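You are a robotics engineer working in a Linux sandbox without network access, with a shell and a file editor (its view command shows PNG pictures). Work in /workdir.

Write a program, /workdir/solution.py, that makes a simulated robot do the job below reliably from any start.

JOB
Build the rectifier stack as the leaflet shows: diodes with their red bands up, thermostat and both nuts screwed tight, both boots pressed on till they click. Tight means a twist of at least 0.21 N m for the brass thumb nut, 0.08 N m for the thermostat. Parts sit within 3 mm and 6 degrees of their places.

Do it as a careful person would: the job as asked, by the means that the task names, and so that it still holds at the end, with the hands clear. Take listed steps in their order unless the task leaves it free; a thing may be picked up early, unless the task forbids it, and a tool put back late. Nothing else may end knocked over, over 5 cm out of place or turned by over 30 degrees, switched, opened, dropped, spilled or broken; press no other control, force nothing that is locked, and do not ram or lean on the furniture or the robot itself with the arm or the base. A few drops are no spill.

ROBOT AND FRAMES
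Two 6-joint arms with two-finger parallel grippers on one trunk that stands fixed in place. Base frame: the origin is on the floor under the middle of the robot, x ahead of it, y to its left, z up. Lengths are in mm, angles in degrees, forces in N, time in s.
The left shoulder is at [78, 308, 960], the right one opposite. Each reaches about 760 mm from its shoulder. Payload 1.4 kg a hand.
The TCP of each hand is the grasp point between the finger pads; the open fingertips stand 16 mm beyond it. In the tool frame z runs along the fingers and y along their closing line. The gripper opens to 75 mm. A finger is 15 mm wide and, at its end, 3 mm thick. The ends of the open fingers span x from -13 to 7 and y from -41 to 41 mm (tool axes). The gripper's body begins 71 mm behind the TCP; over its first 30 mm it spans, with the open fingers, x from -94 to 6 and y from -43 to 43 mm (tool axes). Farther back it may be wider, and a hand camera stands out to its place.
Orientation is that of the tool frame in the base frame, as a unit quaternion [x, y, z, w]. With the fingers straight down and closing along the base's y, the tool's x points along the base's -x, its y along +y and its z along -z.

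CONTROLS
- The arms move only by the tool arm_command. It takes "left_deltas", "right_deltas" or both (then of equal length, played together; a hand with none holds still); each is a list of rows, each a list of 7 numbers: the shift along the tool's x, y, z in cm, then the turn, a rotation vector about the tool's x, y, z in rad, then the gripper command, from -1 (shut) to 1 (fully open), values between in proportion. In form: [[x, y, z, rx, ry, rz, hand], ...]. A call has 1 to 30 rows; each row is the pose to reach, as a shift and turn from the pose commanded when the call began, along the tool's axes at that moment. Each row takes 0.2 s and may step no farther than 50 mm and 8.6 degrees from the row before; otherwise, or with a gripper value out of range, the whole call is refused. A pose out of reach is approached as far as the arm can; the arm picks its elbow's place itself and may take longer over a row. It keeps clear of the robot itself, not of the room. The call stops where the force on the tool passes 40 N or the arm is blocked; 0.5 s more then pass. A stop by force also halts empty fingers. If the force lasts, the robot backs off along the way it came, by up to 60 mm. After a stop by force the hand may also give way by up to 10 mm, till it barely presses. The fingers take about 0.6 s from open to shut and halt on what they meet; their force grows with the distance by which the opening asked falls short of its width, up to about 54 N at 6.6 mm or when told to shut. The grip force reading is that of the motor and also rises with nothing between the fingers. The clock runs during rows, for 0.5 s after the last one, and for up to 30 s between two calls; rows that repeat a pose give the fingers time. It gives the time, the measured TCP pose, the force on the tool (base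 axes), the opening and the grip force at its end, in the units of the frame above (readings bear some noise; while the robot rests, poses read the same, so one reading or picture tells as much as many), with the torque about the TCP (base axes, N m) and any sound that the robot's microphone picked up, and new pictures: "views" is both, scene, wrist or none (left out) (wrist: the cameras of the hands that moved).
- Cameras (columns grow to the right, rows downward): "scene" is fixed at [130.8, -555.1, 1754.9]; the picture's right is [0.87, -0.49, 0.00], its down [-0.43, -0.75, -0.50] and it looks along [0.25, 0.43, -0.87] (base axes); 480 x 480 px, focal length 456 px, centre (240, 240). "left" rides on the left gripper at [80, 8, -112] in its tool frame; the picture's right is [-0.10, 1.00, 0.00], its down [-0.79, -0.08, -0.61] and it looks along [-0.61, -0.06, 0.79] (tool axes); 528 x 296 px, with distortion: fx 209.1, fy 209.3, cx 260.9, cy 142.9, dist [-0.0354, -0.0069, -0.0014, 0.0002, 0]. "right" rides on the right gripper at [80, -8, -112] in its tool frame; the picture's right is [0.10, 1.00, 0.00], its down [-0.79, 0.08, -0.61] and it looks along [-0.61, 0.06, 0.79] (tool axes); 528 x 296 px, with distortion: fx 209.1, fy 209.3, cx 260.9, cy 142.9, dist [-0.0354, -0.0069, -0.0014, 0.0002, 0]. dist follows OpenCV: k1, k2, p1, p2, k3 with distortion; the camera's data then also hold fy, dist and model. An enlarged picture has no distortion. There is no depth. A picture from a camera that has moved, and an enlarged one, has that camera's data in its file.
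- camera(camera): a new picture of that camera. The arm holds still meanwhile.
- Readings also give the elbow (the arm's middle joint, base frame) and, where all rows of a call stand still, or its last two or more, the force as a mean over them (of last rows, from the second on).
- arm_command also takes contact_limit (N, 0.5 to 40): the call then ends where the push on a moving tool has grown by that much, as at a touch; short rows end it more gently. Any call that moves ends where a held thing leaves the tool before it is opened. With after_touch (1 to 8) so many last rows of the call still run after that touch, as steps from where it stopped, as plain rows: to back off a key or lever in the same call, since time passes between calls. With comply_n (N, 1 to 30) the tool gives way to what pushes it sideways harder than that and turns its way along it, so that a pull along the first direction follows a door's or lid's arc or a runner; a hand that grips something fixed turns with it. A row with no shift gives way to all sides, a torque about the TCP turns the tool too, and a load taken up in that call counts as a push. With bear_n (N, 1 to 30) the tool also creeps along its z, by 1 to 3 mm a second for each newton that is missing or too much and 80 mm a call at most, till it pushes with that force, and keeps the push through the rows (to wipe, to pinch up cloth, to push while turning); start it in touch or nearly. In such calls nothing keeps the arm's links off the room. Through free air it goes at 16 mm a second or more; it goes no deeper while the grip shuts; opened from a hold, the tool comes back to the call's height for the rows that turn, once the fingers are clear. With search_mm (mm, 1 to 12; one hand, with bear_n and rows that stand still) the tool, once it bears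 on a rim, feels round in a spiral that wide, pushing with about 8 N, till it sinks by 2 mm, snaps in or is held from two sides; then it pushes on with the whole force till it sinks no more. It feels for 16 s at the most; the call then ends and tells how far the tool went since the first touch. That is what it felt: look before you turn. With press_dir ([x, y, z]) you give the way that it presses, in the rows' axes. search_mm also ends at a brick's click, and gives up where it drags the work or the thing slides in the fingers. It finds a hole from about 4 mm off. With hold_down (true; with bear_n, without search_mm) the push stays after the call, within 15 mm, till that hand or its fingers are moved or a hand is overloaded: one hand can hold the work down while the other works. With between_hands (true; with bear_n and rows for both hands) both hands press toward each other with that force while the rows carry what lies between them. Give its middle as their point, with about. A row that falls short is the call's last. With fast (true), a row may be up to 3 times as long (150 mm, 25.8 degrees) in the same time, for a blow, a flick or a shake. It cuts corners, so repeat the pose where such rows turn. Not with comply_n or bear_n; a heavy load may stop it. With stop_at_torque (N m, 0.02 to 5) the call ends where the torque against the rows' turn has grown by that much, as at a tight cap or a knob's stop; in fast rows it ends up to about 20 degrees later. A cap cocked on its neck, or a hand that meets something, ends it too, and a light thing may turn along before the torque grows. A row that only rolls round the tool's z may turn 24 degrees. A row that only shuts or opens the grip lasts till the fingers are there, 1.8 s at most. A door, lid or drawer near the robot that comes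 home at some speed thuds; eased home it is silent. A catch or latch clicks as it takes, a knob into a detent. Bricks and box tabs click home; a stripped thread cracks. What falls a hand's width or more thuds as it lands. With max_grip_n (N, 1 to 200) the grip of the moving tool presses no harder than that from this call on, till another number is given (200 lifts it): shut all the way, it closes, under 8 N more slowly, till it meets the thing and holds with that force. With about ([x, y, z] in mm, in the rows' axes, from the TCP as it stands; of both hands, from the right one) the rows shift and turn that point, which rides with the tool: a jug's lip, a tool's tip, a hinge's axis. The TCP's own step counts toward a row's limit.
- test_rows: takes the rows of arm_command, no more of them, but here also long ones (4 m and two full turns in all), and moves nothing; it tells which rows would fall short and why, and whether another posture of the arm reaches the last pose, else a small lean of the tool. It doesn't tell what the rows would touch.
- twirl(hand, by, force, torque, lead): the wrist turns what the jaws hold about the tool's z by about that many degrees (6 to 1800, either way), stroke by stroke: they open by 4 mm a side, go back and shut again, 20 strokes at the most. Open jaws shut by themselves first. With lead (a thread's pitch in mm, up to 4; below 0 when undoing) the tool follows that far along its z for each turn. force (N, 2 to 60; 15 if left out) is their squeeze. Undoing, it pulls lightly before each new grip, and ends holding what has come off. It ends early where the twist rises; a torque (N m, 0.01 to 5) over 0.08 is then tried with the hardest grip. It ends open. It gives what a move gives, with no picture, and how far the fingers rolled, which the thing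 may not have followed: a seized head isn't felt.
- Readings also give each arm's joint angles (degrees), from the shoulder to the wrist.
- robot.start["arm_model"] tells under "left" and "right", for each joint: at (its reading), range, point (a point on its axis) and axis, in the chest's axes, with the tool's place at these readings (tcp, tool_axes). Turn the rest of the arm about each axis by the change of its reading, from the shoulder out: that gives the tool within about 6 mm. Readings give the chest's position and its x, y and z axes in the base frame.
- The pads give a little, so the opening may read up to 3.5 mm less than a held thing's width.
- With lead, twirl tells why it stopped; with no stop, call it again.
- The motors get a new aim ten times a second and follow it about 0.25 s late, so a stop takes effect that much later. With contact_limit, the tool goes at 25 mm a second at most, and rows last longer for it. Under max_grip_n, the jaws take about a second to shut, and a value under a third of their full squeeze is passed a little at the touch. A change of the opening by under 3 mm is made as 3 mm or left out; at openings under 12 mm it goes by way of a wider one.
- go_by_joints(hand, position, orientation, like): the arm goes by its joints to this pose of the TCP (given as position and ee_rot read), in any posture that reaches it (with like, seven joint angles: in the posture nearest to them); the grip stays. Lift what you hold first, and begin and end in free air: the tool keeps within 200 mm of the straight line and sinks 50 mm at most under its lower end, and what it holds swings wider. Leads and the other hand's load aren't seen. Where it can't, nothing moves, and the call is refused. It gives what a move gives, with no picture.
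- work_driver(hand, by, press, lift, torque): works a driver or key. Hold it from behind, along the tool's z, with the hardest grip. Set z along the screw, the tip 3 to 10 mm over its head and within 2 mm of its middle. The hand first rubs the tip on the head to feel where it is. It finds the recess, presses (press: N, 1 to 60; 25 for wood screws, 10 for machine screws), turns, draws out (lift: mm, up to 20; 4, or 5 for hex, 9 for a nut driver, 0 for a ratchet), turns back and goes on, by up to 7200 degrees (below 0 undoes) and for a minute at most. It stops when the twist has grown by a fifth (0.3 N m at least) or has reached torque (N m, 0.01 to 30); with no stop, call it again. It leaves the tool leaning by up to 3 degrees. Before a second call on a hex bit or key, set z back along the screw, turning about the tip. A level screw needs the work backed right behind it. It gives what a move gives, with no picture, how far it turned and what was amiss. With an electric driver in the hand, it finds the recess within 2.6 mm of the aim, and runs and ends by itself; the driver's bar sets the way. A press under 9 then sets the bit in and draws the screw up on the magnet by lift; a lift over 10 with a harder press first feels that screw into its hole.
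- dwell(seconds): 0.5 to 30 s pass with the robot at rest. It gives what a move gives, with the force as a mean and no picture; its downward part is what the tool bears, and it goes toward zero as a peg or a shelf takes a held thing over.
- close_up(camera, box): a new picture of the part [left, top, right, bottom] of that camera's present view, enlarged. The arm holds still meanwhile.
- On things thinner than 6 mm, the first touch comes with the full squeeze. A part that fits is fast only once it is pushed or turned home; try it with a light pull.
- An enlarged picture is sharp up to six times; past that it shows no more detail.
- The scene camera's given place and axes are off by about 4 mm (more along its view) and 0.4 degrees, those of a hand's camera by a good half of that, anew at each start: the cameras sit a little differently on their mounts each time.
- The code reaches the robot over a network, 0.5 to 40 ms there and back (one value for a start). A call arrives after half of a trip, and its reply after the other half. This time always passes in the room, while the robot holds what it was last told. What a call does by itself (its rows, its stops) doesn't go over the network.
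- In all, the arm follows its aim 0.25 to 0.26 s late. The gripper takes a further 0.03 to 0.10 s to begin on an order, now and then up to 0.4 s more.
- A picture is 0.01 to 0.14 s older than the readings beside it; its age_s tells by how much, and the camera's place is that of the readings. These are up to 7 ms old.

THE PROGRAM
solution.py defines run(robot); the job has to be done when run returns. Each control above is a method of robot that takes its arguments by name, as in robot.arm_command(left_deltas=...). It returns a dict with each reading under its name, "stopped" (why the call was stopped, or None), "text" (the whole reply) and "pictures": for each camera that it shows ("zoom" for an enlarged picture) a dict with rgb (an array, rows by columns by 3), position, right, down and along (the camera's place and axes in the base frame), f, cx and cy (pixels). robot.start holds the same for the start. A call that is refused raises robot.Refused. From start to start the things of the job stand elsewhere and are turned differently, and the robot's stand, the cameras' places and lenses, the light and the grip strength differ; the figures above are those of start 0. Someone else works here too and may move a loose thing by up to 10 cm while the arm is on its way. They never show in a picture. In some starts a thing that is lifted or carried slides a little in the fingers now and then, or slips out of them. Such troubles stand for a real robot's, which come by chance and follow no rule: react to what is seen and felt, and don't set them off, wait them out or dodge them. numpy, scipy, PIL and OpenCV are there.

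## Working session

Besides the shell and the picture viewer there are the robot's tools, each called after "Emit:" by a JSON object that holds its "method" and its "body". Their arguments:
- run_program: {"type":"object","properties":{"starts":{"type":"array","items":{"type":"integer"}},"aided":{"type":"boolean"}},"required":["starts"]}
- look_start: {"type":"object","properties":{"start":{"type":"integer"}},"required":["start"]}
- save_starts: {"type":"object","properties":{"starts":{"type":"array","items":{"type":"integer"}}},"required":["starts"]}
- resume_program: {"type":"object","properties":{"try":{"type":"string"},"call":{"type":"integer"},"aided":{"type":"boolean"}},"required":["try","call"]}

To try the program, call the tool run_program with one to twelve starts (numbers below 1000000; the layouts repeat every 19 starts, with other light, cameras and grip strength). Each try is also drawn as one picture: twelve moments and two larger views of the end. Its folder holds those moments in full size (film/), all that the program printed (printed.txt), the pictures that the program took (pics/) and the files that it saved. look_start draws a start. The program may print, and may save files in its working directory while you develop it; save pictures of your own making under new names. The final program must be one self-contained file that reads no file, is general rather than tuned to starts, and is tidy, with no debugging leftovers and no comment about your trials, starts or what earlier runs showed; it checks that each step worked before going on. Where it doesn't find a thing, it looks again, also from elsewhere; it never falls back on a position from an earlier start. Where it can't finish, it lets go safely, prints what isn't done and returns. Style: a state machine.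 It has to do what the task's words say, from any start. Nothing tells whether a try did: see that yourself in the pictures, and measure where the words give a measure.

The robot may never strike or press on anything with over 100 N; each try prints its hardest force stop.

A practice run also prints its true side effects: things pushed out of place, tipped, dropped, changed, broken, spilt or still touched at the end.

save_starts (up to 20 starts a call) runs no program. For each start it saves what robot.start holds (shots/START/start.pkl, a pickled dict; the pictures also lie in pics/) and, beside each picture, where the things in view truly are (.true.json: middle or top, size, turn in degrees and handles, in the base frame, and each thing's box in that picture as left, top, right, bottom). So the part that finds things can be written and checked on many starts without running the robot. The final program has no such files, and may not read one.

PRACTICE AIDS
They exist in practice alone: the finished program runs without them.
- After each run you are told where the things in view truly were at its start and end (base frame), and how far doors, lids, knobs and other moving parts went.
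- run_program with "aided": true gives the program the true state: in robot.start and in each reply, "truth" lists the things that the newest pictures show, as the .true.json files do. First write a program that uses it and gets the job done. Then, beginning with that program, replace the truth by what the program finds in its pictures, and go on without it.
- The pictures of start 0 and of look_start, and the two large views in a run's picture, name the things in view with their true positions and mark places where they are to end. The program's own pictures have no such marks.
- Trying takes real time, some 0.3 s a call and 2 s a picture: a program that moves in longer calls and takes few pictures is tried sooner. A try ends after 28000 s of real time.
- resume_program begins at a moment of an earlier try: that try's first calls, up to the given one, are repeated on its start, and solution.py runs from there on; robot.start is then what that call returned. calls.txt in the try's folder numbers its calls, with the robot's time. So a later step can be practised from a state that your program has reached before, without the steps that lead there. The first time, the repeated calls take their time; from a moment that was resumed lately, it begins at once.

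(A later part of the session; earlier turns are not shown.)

View /tmp/a.png

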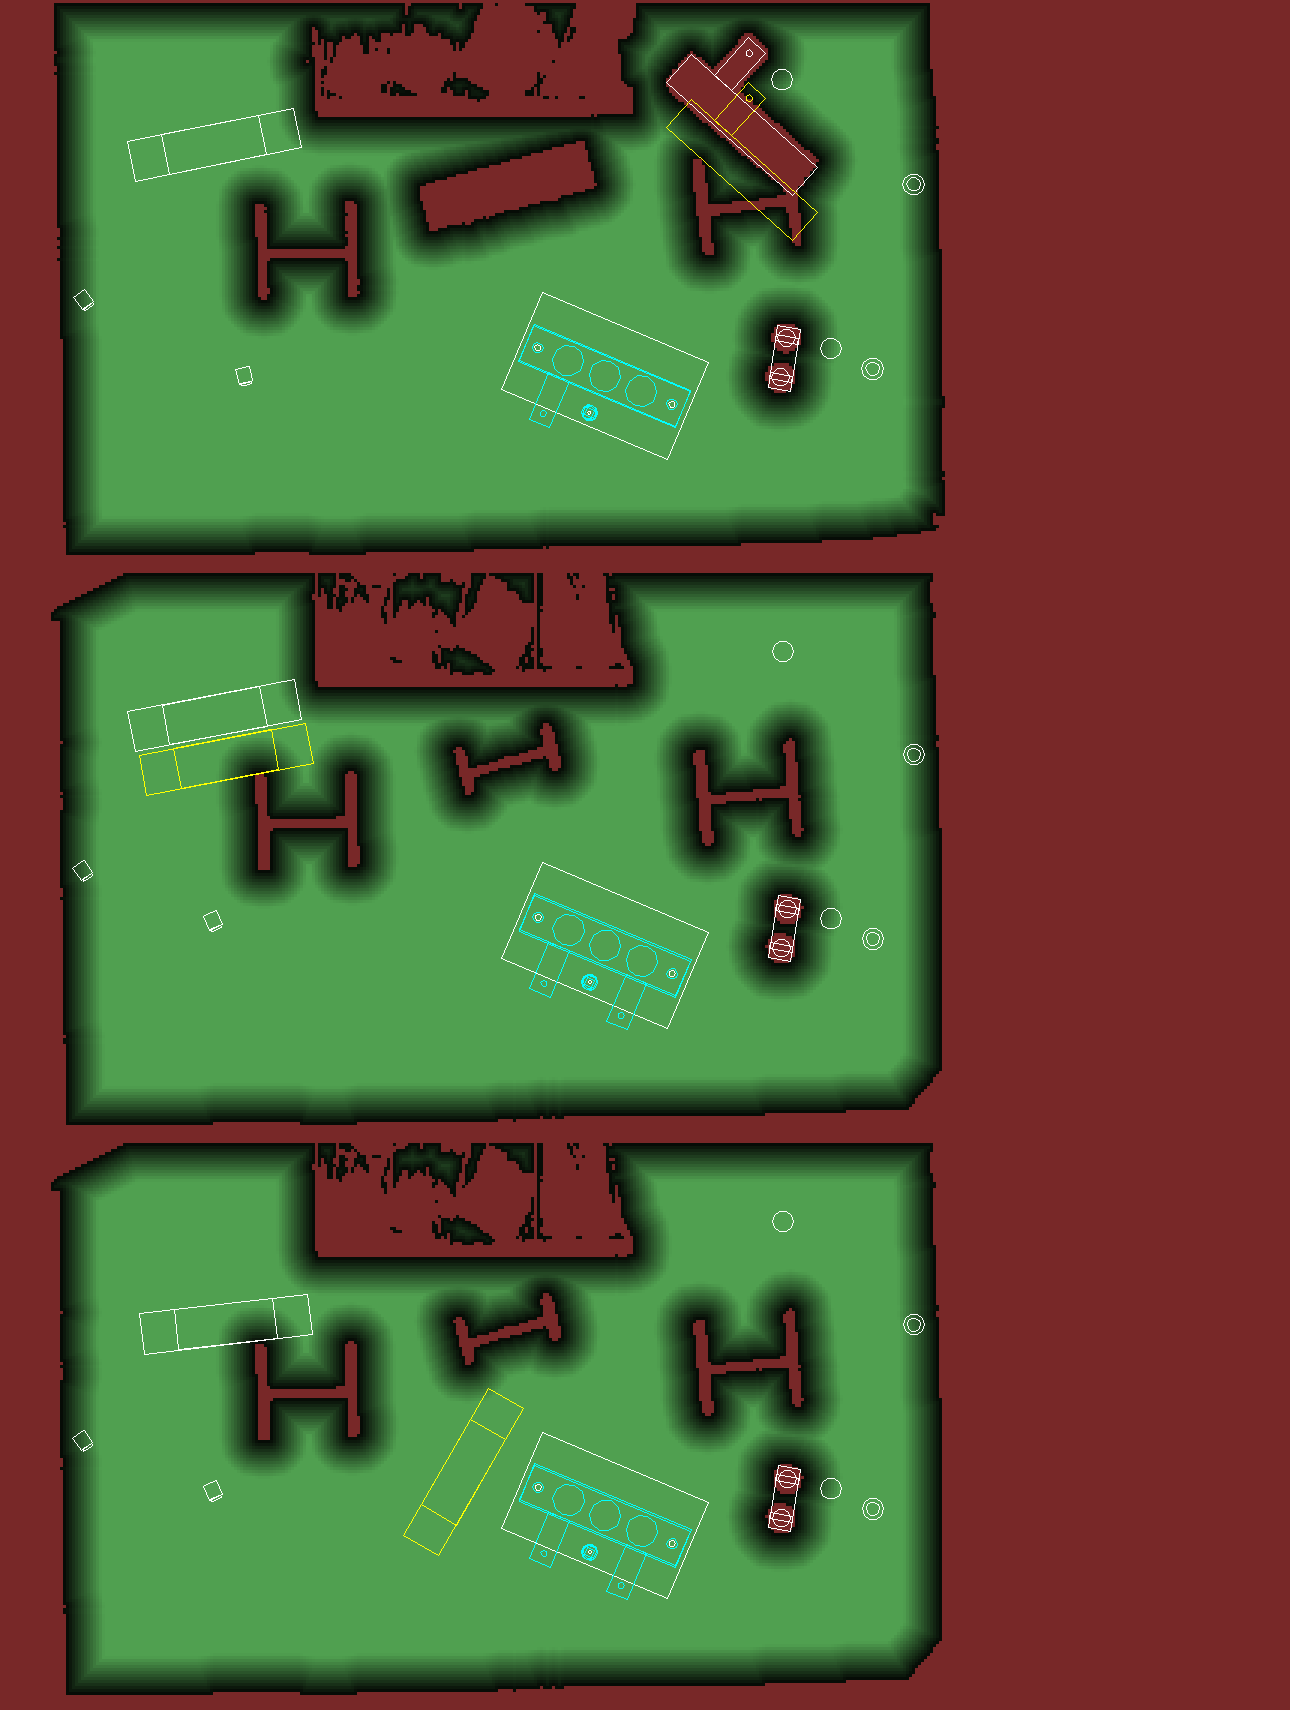

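View /workdir/runs/059_start317/film.png

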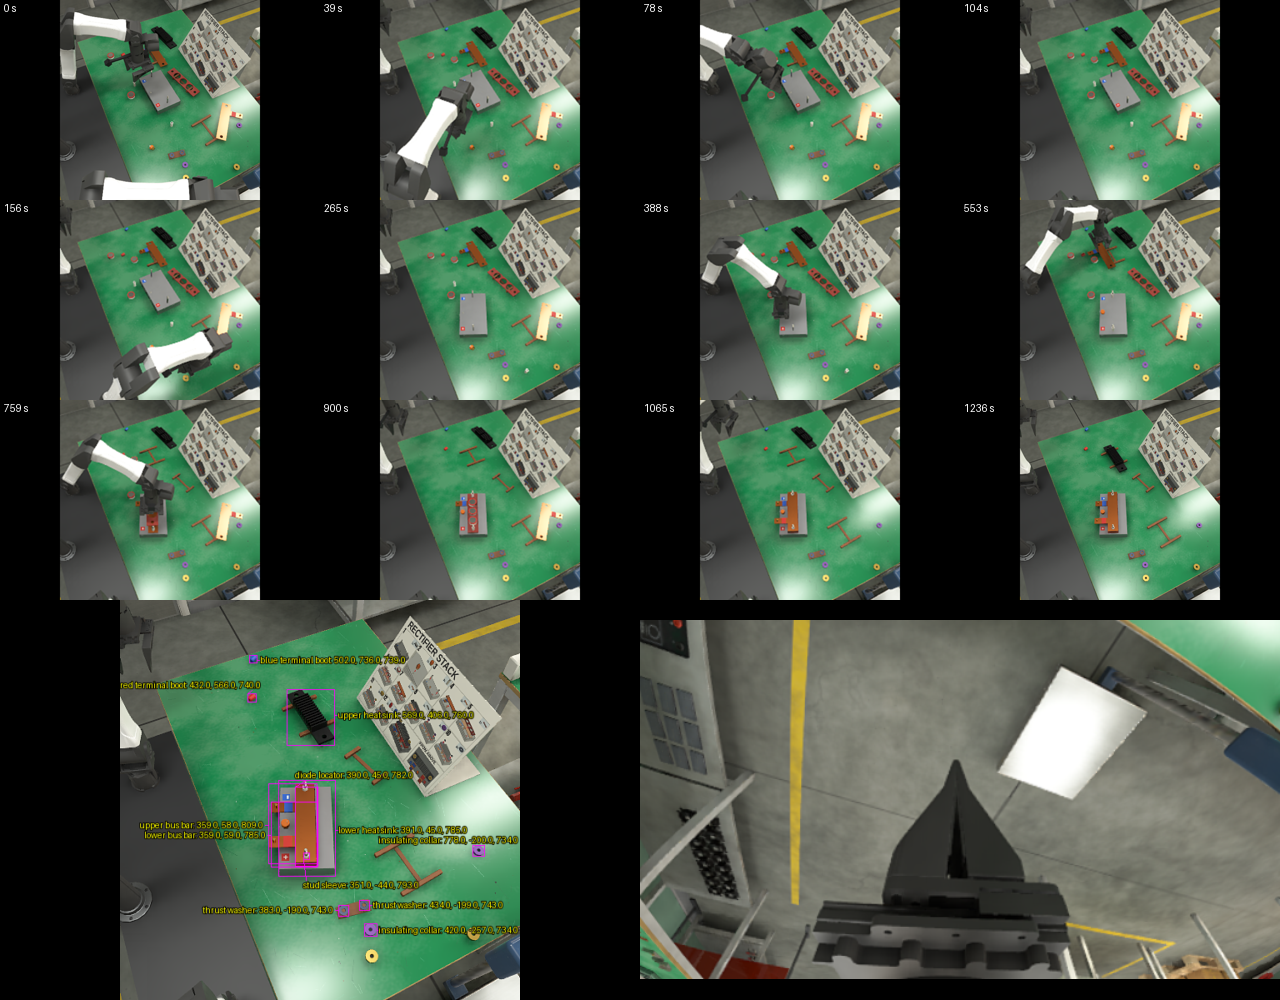

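```bash
cd /workdir/dev; wc -l *.py | tail -30; cat job.py | head -420
```

```text
    68 t_dims.py
    19 t_find.py
    37 t_fric.py
    22 t_fuse.py
    19 t_hand.py
    16 t_kin.py
    17 t_lag.py
    22 t_lay.py
    13 t_m2.py
    13 t_map.py
    21 t_mat.py
    36 t_plan.py
    18 t_rib.py
    25 t_tint.py
    16 taps.py
   117 trace.py
    16 x1.py
    16 x10.py
    19 x11.py
    28 x12.py
    22 x2.py
    14 x3.py
    19 x4.py
    15 x5.py
    49 x6.py
    42 x7.py
    24 x8.py
    17 x9.py
   113 xlib.py
  7993 total


# ----------------------------------------------------------- the state machine

MATES = {DIODE: LOCATOR, BLUE_BOOT: LOWER_BAR, RED_BOOT: UPPER_BAR}
SLEEVE_TOP = PLATE_Z + 36
BASE_CORNERS = np.r_[grid((-120, 120), (-70, 70), 0), grid((-120, 120), (-70, 70), PLATE_Z),
                     grid((-STUD_X, STUD_X), (0,), STUD_TOP)]
STUD_GRIP = round_grip(4, (PLATE_Z + 27, 8))
LOOSE_RISE = {THERMOSTAT: 3, NUT: 9, BLUE_BOOT: 4, RED_BOOT: 4}
GENTLE_N, FIRM_N, HARDEST_N = 7, 30, 200
SCREW_GRIP_N = {THERMOSTAT: 40, NUT: HARDEST_N}
TIGHT_NM = {THERMOSTAT: 0.16, NUT: 0.31}
NUT_PITCH, NUT_TRAVEL = 1.25, 7.8


class State(Enum):
    FIND_BASE = auto()
    CALIBRATE = auto()
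    SURVEY = auto()
    SITE_BASE = auto()
    TOW = auto()
    CHOOSE_PART = auto()
    PLAN = auto()
    INSPECT = auto()
    SEARCH = auto()
    RAKE = auto()
    GRASP = auto()
    DRAG = auto()
    CARRY = auto()
    SET_DOWN = auto()
    ALIGN = auto()
    INSERT = auto()
    LOWER = auto()
    VERIFY = auto()
    SCREW = auto()
    PRESS = auto()
    PUT_BACK = auto()
    RECOVER = auto()
    FINISH = auto()
    DONE = auto()


def turned(T, centre, degrees):
    return twist(T, np.r_[0, 0, 0, 0, 0, np.radians(degrees)], centre)


def yaw_between(A, B):
    return np.degrees(rotvec(B[:3, :3] @ A[:3, :3].T)[2])


def ledges(kind, place):
    """The heights above its place at which a part can be caught on its way down."""
    return [entry_rise(kind, place)] + ([SLEEVE_TOP - place[2, 3]] if kind.radius is None else [])


def hanging(goal, ledge):
    """Poses in which a round part hangs askew on the tip of what it goes over."""
    return [goal @ pose(rot_z(k * np.pi / 4) @ rot_x(np.radians(tilt)), (0, 0, ledge - tilt / 11))
            for tilt in (22, 44) for k in range(8)]


def rise_of(kind, T, goal):
    """How far above its goal a part is: a long one at its higher end."""
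    return apply(inv(goal) @ T, grid((0,) if kind.radius else (-STUD_X, STUD_X), (0,), 0))[:, 2].max()


class Job:
    """The state machine: each state is the method of its name, which gives the next state."""

    def __init__(self, robot):
        self.robot = robot
        self.arms = [Arm(robot, hand) for hand in SIDE]
        self.scene = Scene()
        self.rng = np.random.default_rng(1)
        self.steps = list(STEPS)
        self.tries = Counter()
        self.views, self.sweeps = [], 0
        self.sited, self.pull, self.tow_way = False, None, []
        self.part = self.move = self.seated = self.trouble = None
        self.banned, self.ledges = [], []
        self.just_seen = self.laid = self.fastened = self.base_lost = self.map_stale = False
        self.rise = self.seems = 0.0

    def run(self, state=State.FIND_BASE):
        while state is not State.DONE:
            state = self.step(state)

    def step(self, state):
        try:
            return getattr(self, state.name.lower())()
        except (Trouble, self.robot.Refused, ValueError) as trouble:
            self.trouble = str(trouble)
            return State.DONE if state is State.FINISH else State.RECOVER

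    def again(self, what, limit):
        """Count a try at something within the step at hand; False once there have been too many."""
        self.tries[what] += 1
        return self.tries[what] <= limit

    @property
    def arm(self):
        return self.move.arm

    @property
    def place(self):
        return self.steps[0][1]

    @property
    def goal(self):
        return self.scene.base.T @ self.place

    def approach_rise(self):
        """The height above its place to which the part is carried: more for a long one, which may sag."""
        return entry_rise(self.part.kind, self.place) + (14 if self.part.kind.radius else 24)

    # ---- moving

    def travel(self, arm, tool):
        for other in self.arms:
            if other is not arm and apart(other.aim, polar_pose(other.hand, 72, 260, 1000))[0] > 30:
                self.park(other)
        self.follow_route(arm, tool)

    def follow_route(self, arm, tool):
        arm.anchor()
        stopped = arm.run(self.scene.route(arm, tool, None if arm.hold is None else self.part))
        if stopped:
            raise Trouble(stopped)
        arm.anchor()
        arm.settle()

    def park(self, arm):
        tool = polar_pose(arm.hand, 72, 260, 1000)
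        if arm.tool[2, 3] < 930 and self.scene.things:
            self.follow_route(arm, tool)
        else:
            arm.swing(tool)
        arm.adrift = True

    def let_go(self, arm, opening, height=HOVER):
        arm.grip(opening)
        arm.hold = None
        arm.rise(height)
        arm.anchor()

    # ---- looking

    def sweep(self):
        """Views of the whole table, each time from somewhat other places."""
        views, by = [], (0, 11, -7)[self.sweeps % 3]
        self.sweeps += 1
        for arm in self.arms:
            self.park(arm)
        for arm in self.arms:
            arm.opening = 0
            for tool in ([polar_pose(arm.hand, a + by, 250, 1000) for a in (50, 20, -10, -40)]
                         + [polar_pose(arm.hand, a + by, 425, 960, 7) for a in (-44, -22, 0, 22, 44)]):
                arm.swing(tool)
                views.append(arm.picture(grow=4))
            self.park(arm)
        return views

    def look_at(self, arm, part):
        """Fit a part near where it is taken to lie; True if it shows there."""
        view, others, kind = arm.picture(part.corners, margin=16), self.scene.others(part), part.kind
        fit = Fit(part.T, -1)
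        for shift, reach in ((3, 30), (9, 70)):
            tilt = 5 if part.lying else 0.7 * shift if kind is WASHER else 1
            sigma = (shift, shift, 1.5, tilt, tilt, 10) if kind.radius else (shift, shift, 0.7 * shift, 2, 2, 0.6 * shift)
            wider = max((locate_part([view], kind, turned(part.T, part.middle, a), sigma, part.middle, others, reach, bred=2)
                         for a in ((0, 30, -30, 180) if part.lying else (0,))), key=lambda f: f.merit)
            fit = wider if wider.merit > fit.merit + 0.06 else fit
            if fit.merit > 0.65:
                break
        doubtful = fit.merit < (0.48 if kind.tints else 0.53 if kind is COOLER else 0.65)
        if fit.merit < 0.3 or doubtful and fit.merit * colour_score([view], part.look, settled(kind, fit.T), others) < 0.176:
            return False
        part.T, self.seems = rested(kind, fit.T, view.eye)
        return True

    def find(self, views, kinds, low, high):
        """Add to the scene the missing parts of these kinds that show between two corners, on the table or on the stack."""
        scene = self.scene
        corners = scene.base.corners[:, :2]
        areas = [(low, high, TABLE_Z)]
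        if self.sited and (low < corners.max(0)).all() and (corners.min(0) < high).all():
            areas += [(corners.min(0), corners.max(0), floor) for floor in scene.floors()]
        lenience = Counter({self.steps[0][0]: 0.05 * max(self.tries['survey'] - 1, 0)})
        wanted = {kind: kind.count - len(scene.of(kind)) for kind in kinds}
        scene.things += find_things(views, wanted, scene.things, areas, scene.on_mat, lenience)
        scene.add_washer_rest()

    def look_in_hand(self, view):
        """Fit the held part in the tool's frame; True if it shows between the fingers."""
        arm, kind = self.arm, self.part.kind
        seen = copy.copy(view)
        seen.T = inv(arm.model.fingers)
        fit = Fit(arm.hold)
        for sigma, enough in (((1.5, 1, 1.5, 2, 3, 2), 0.78), ((4, 1.5, 4, 3, 8, 2), 0.55), ((7, 2, 7, 10, 16, 3), 0)):
            wider = locate_part([seen], kind, arm.hold, sigma, np.array([0, 0, 10.0]), reach=14, tries=2, bred=3)
            fit = wider if wider.merit > fit.merit + 0.06 else fit
            if fit.merit > enough:
                break
        if fit.merit > 0.3:
            arm.hold = fit.T
        self.part.T = view.T @ arm.model.fingers @ arm.hold
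        return fit.merit > 0.3

    def look_at_base(self, views, focus):
        """The base's pose as these views show it, most exact at a point of it. The scene's base follows."""
        scene, base, shape = self.scene, self.scene.base, Shape().add(BASE.shape)
        hiding = any(arm.hold is not None for arm in self.arms) and self.part.kind.radius is None
        bars = [thing for thing in scene.of(LOWER_BAR) + scene.of(UPPER_BAR) if thing.built and hiding]
        for bar in bars:
            shape.add(bar.kind.shape, *bar.place[:3, 3])
        pivot, others = apply(base.T, focus), scene.others(base, *bars)
        fit = locate(views, shape, base.T, (2.5, 2.5, 2, 0.4, 0.4, 0.8), pivot, others, 10)
        if fit.merit < 0.7:
            wider = locate(views, shape, base.T, (6, 6, 2, 0.4, 0.4, 2), pivot, others, 24, (0, -2, 2), bred=3)
            fit = wider if wider.merit > fit.merit + 0.04 else fit
        if fit.merit < 0.5:
            loose = [(thing.kind.shape, thing.T) for thing in scene.loose]
            wide = locate(views, shape, base.T, (30, 30, 2, 0.4, 0.4, 10), pivot, loose, 90, (0, -4, 4, -9, 9, -15, 15))
            fit = wide if wide.merit > fit.merit and wide.count > 70 else fit
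        self.base_lost = fit.merit < 0.3
        if self.base_lost:
            raise Trouble('the lower heat sink is not where it was')
        self.scene.move_base(levelled(fit.T, focus))
        return fit.T

    def look_at_place(self, arm, points):
        """A close view of some points at the place in work, and the pose that this place has in it."""
        scene, place = self.scene, self.place
        wide, close = arm.picture(), arm.picture(points, margin=8)
        focus = apply(inv(scene.base.T), points.mean(0))
        frame = self.look_at_base([wide, close], focus)
        if self.part.kind in MATES:
            mate = scene.of(MATES[self.part.kind])[0]
            fit = refine([close, wide], mate.kind.shape, frame @ mate.place, (0.8, 0.8, 0.5, 0.3, 0.3, 0.4),
                         apply(frame, focus), scene.others(mate))
            frame = fit.T @ inv(mate.place) if fit.share > 0.4 else frame
        return close, frame @ place

    # ---- states: getting to know the table

    def find_base(self):
        self.views = self.sweep()
        T = find_base(self.views)
        if T is None:
            return State.FIND_BASE if self.again('find base', 2) else self.give_up('the lower heat sink was not found')
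        self.scene.things = [Thing(BASE, T)]
        return State.CALIBRATE

    def calibrate(self):
        calibration = Calibration({arm.hand: arm.model for arm in self.arms}, self.scene.base.T)
        for arm in self.arms:
            options, good = base_view_poses(arm, calibration.base, self.rng), 0
            for _ in range(min(len(options), 14)):
                tool, _ = options.pop(int(np.argmax([calibration.gain(arm.hand, T, noise) for T, noise in options])))
                arm.swing(tool)
                doubt, top = calibration.doubt(arm.hand, arm.read()), calibration.top()
                view = arm.picture(apply(calibration.base, BASE_CORNERS), margin=10 + 2 * doubt[:3].max(), grow=4)
                reach = np.clip(2.5 * min(doubt[:3].max(), 25) * view.f / np.linalg.norm(view.eye - top), 6, 80)
                fit = locate([view], BASE.shape, calibration.base, np.minimum(2 * doubt, np.repeat([40, 8], 3)), top,
                             reach=reach, turns=(0,) if doubt[5] < 1 else (-6, -3, 0, 3, 6))
                self.views.append(view)
                if fit.share > 0.6:
                    calibration.add(arm.hand, view, fit)
                    good += 1
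                if good == 9:
                    break
            if good < 4:
                self.park(arm)
                return State.FIND_BASE if self.again('find base', 2) else self.give_up('the cameras could not be calibrated')
            self.measure_fingers(arm)
            self.park(arm)
        self.scene.base.T = calibration.base
        for view in self.views:
            view.T, view.colours = view.arm.model.camera(view.read), {}
        for arm in self.arms:
            arm.balance = white_balance([view for view in self.views if view.arm is arm], calibration.base)
        return State.SURVEY

    def measure_fingers(self, arm):
        """Where the fingertips are in the camera's frame."""
        arm.swing(polar_pose(arm.hand, 0, 300, 940, -10))
        shapes = {}
        for opening in (70, 20):
            gap = arm.grip(opening)
            view = arm.picture(apply(arm.tool, [(6, -45, 16), (6, 45, 16), (6, 0, -15)]))
            view.T, view.blocked[:] = arm.model.mount, False
            shapes[view] = finger_shape(gap)
        fit = locate(list(shapes), shapes, np.eye(4), (3, 3, 3, 0.2, 0.2, 0.2), np.array([6, 0, 10.0]), reach=24)
        if fit.share > 0.35:
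            arm.model.fingers = inv(arm.model.mount) @ fit.T @ pose(None, (-0.9, 0, 2.3))

    def survey(self):
        scene = self.scene
        views, self.views = self.views or self.sweep(), []
        earlier = scene.loose
        scene.things = [thing for thing in scene.things if thing not in earlier]
        if self.sweeps > 1:
            try:
                self.look_at_base(best_views(views, apply(scene.base.T, BASE_CORNERS), (), 3), (0, 0, PLATE_Z))
            except Trouble:
                T = find_base(views)
                if T is None:
                    raise
                scene.move_base(T)
        self.base_lost = self.map_stale = False
        scene.outline_mat(views)
        self.find(views, LOOSE_KINDS, MAP_LOW, MAP_HIGH)
        for thing in earlier:
            alike = scene.of(thing.kind)
            if len(alike) < thing.kind.count and all(apart(thing.T, other.T)[0] > 20 for other in alike):
                scene.things.append(thing)
        scene.map_mat(views)
        self.part = None
        return State.SITE_BASE

    # ---- states: bringing the base within easy reach

    def site_base(self):
        if not self.sited and self.again('site', 12):
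            self.pull, self.tow_way, in_the_way = plan_tow(self.scene, self.arms)
            if in_the_way:
                self.part, self.banned = in_the_way[0], []
                return State.PLAN
            if self.pull:
                return State.TOW
        if not self.sited:
            self.sited, self.tow_way = True, []
            self.steps += [(BAR_REST, T) for T in self.scene.rest_places.values() if T is not None]
            self.tries.clear()
        return State.CHOOSE_PART

    def tow(self):
        scene, (side, shift), self.part = self.scene, self.pull, None
        stud = np.array([side * STUD_X, 0, 0])
        tools = shifted((spins(NUT)[:, None] @ STUD_GRIP.poses).reshape(-1, 4, 4), apply(scene.base.T, stud))
        after = copy.copy(scene)
        after.things = [thing for thing in scene.things if thing.kind is not BASE]
        after.things.append(Thing(BASE, towed(scene.base.T, side, shift)[-1]))
        costs = [scene.hand_cost(arm, tools, STUD_GRIP.opening, [], 50)
                 + after.hand_cost(arm, shifted(tools, shift), STUD_GRIP.opening, [], 50) for arm in self.arms]
        k, g = np.unravel_index(np.argmin(costs), np.shape(costs))
        if not np.isfinite(costs[k][g]):
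            self.tries['site'] = 99
            return State.SITE_BASE
        arm, tool = self.arms[k], tools[g]
        arm.opening = STUD_GRIP.opening
        self.travel(arm, shifted(tool, 50 * UP))
        before = apply(scene.base.T, stud)
        error = apply(self.look_at_base([arm.picture()], stud + STUD_TOP * UP), stud) - before
        if np.linalg.norm(error) > 15:
            return State.SURVEY
        tool = shifted(tool, error)
        if arm.line(tool, 10):
            raise Trouble('the hand met something on its way to a stud')
        if abs(arm.grip(0, max_grip_n=FIRM_N) - STUD_GRIP.width) < 3:
            arm.line(shifted(tool, shift + 6 * unit(shift)), 8)
            arm.line(shifted(arm.aim, -4 * unit(shift)), 4)
            scene.move_base(towed(scene.base.T, side, (arm.tool[:3, 3] - tool[:3, 3]) * (1, 1, 0))[-1])
        self.let_go(arm, STUD_GRIP.opening, 50)
        self.travel(arm, self.overview(arm, apply(scene.base.T, [0, 0, 0])))
        self.look_at_base([arm.picture()], stud + PLATE_Z * UP)
        return State.SITE_BASE

    def overview(self, arm, point):
        """A high tool pose from which the camera sees the table round a point."""
        away = (point - arm_base(arm.hand))[:2]
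        azimuth = np.degrees(np.arctan2(away[1], away[0])) * arm.side
        return polar_pose(arm.hand, np.clip(azimuth, -55, 70), np.clip(np.linalg.norm(away) - 20, 240, 450), 930, 0)

    # ---- states: fetching a part

    def choose_part(self):
        if not self.steps:
            return State.FINISH
        kind = self.steps[0][0]
        if kind is BAR_REST:
            return State.PUT_BACK
        for thing in self.scene.of(kind):
            if thing.built and thing.place is self.place:
                self.part, self.laid, self.fastened, self.rise = thing, True, False, 0.0
                return State.SCREW
        options = [thing for thing in self.scene.loose if thing.kind is kind]
        options.sort(key=lambda thing: apart(thing.T, self.goal)[0])
        if not options:
            return State.SURVEY if self.again('survey', 4) else self.give_up('no %s was found' % kind.name)
        self.part, self.banned = options[self.tries['no way'] % len(options)], []
        rest_unknown = self.part.on_rib and not self.scene.rests_under(self.part)
        return State.SEARCH if rest_unknown and self.again('rest', 1) else State.PLAN

    def plan(self):
        scene, part = self.scene, self.part
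        if part.kind is BAR_REST:
            return State.PUT_BACK
        if not self.again('plan', 24 if self.sited else 40):
            return self.give_up('the %s could not be brought to its place' % part.kind.name)
        if self.sited:
            stir = max(self.tries['plan'] - 5, 0)
            carrying = partial(plan_move, goal=self.goal, lift=self.approach_rise(), banned=self.banned, stir=stir)
        else:
            carrying = partial(plan_move, goal=None, keep_clear=[Thing(BASE, T) for T in self.tow_way], banned=self.banned)
        planners = [carrying, plan_pinch, plan_rake]
        first = min(len(self.banned) // 2, 2) if min(reaches(part.middle)) > 600 and not part.on_rib else 0
        for planner, elbow in product(planners[first:] + planners[:first], (EASY_ELBOW, STRETCHED_ELBOW)):
            for arm in self.arms:
                arm.model.least_elbow = elbow
            move = planner(scene, self.arms, part)
            if move:
                self.move = move
                return State.INSPECT
        if not self.sited:
            self.tries['site'] = 99
            return State.SITE_BASE
        if not self.again('no way', 3):
            return self.give_up('no grasp was found for the %s' % part.kind.name)
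```

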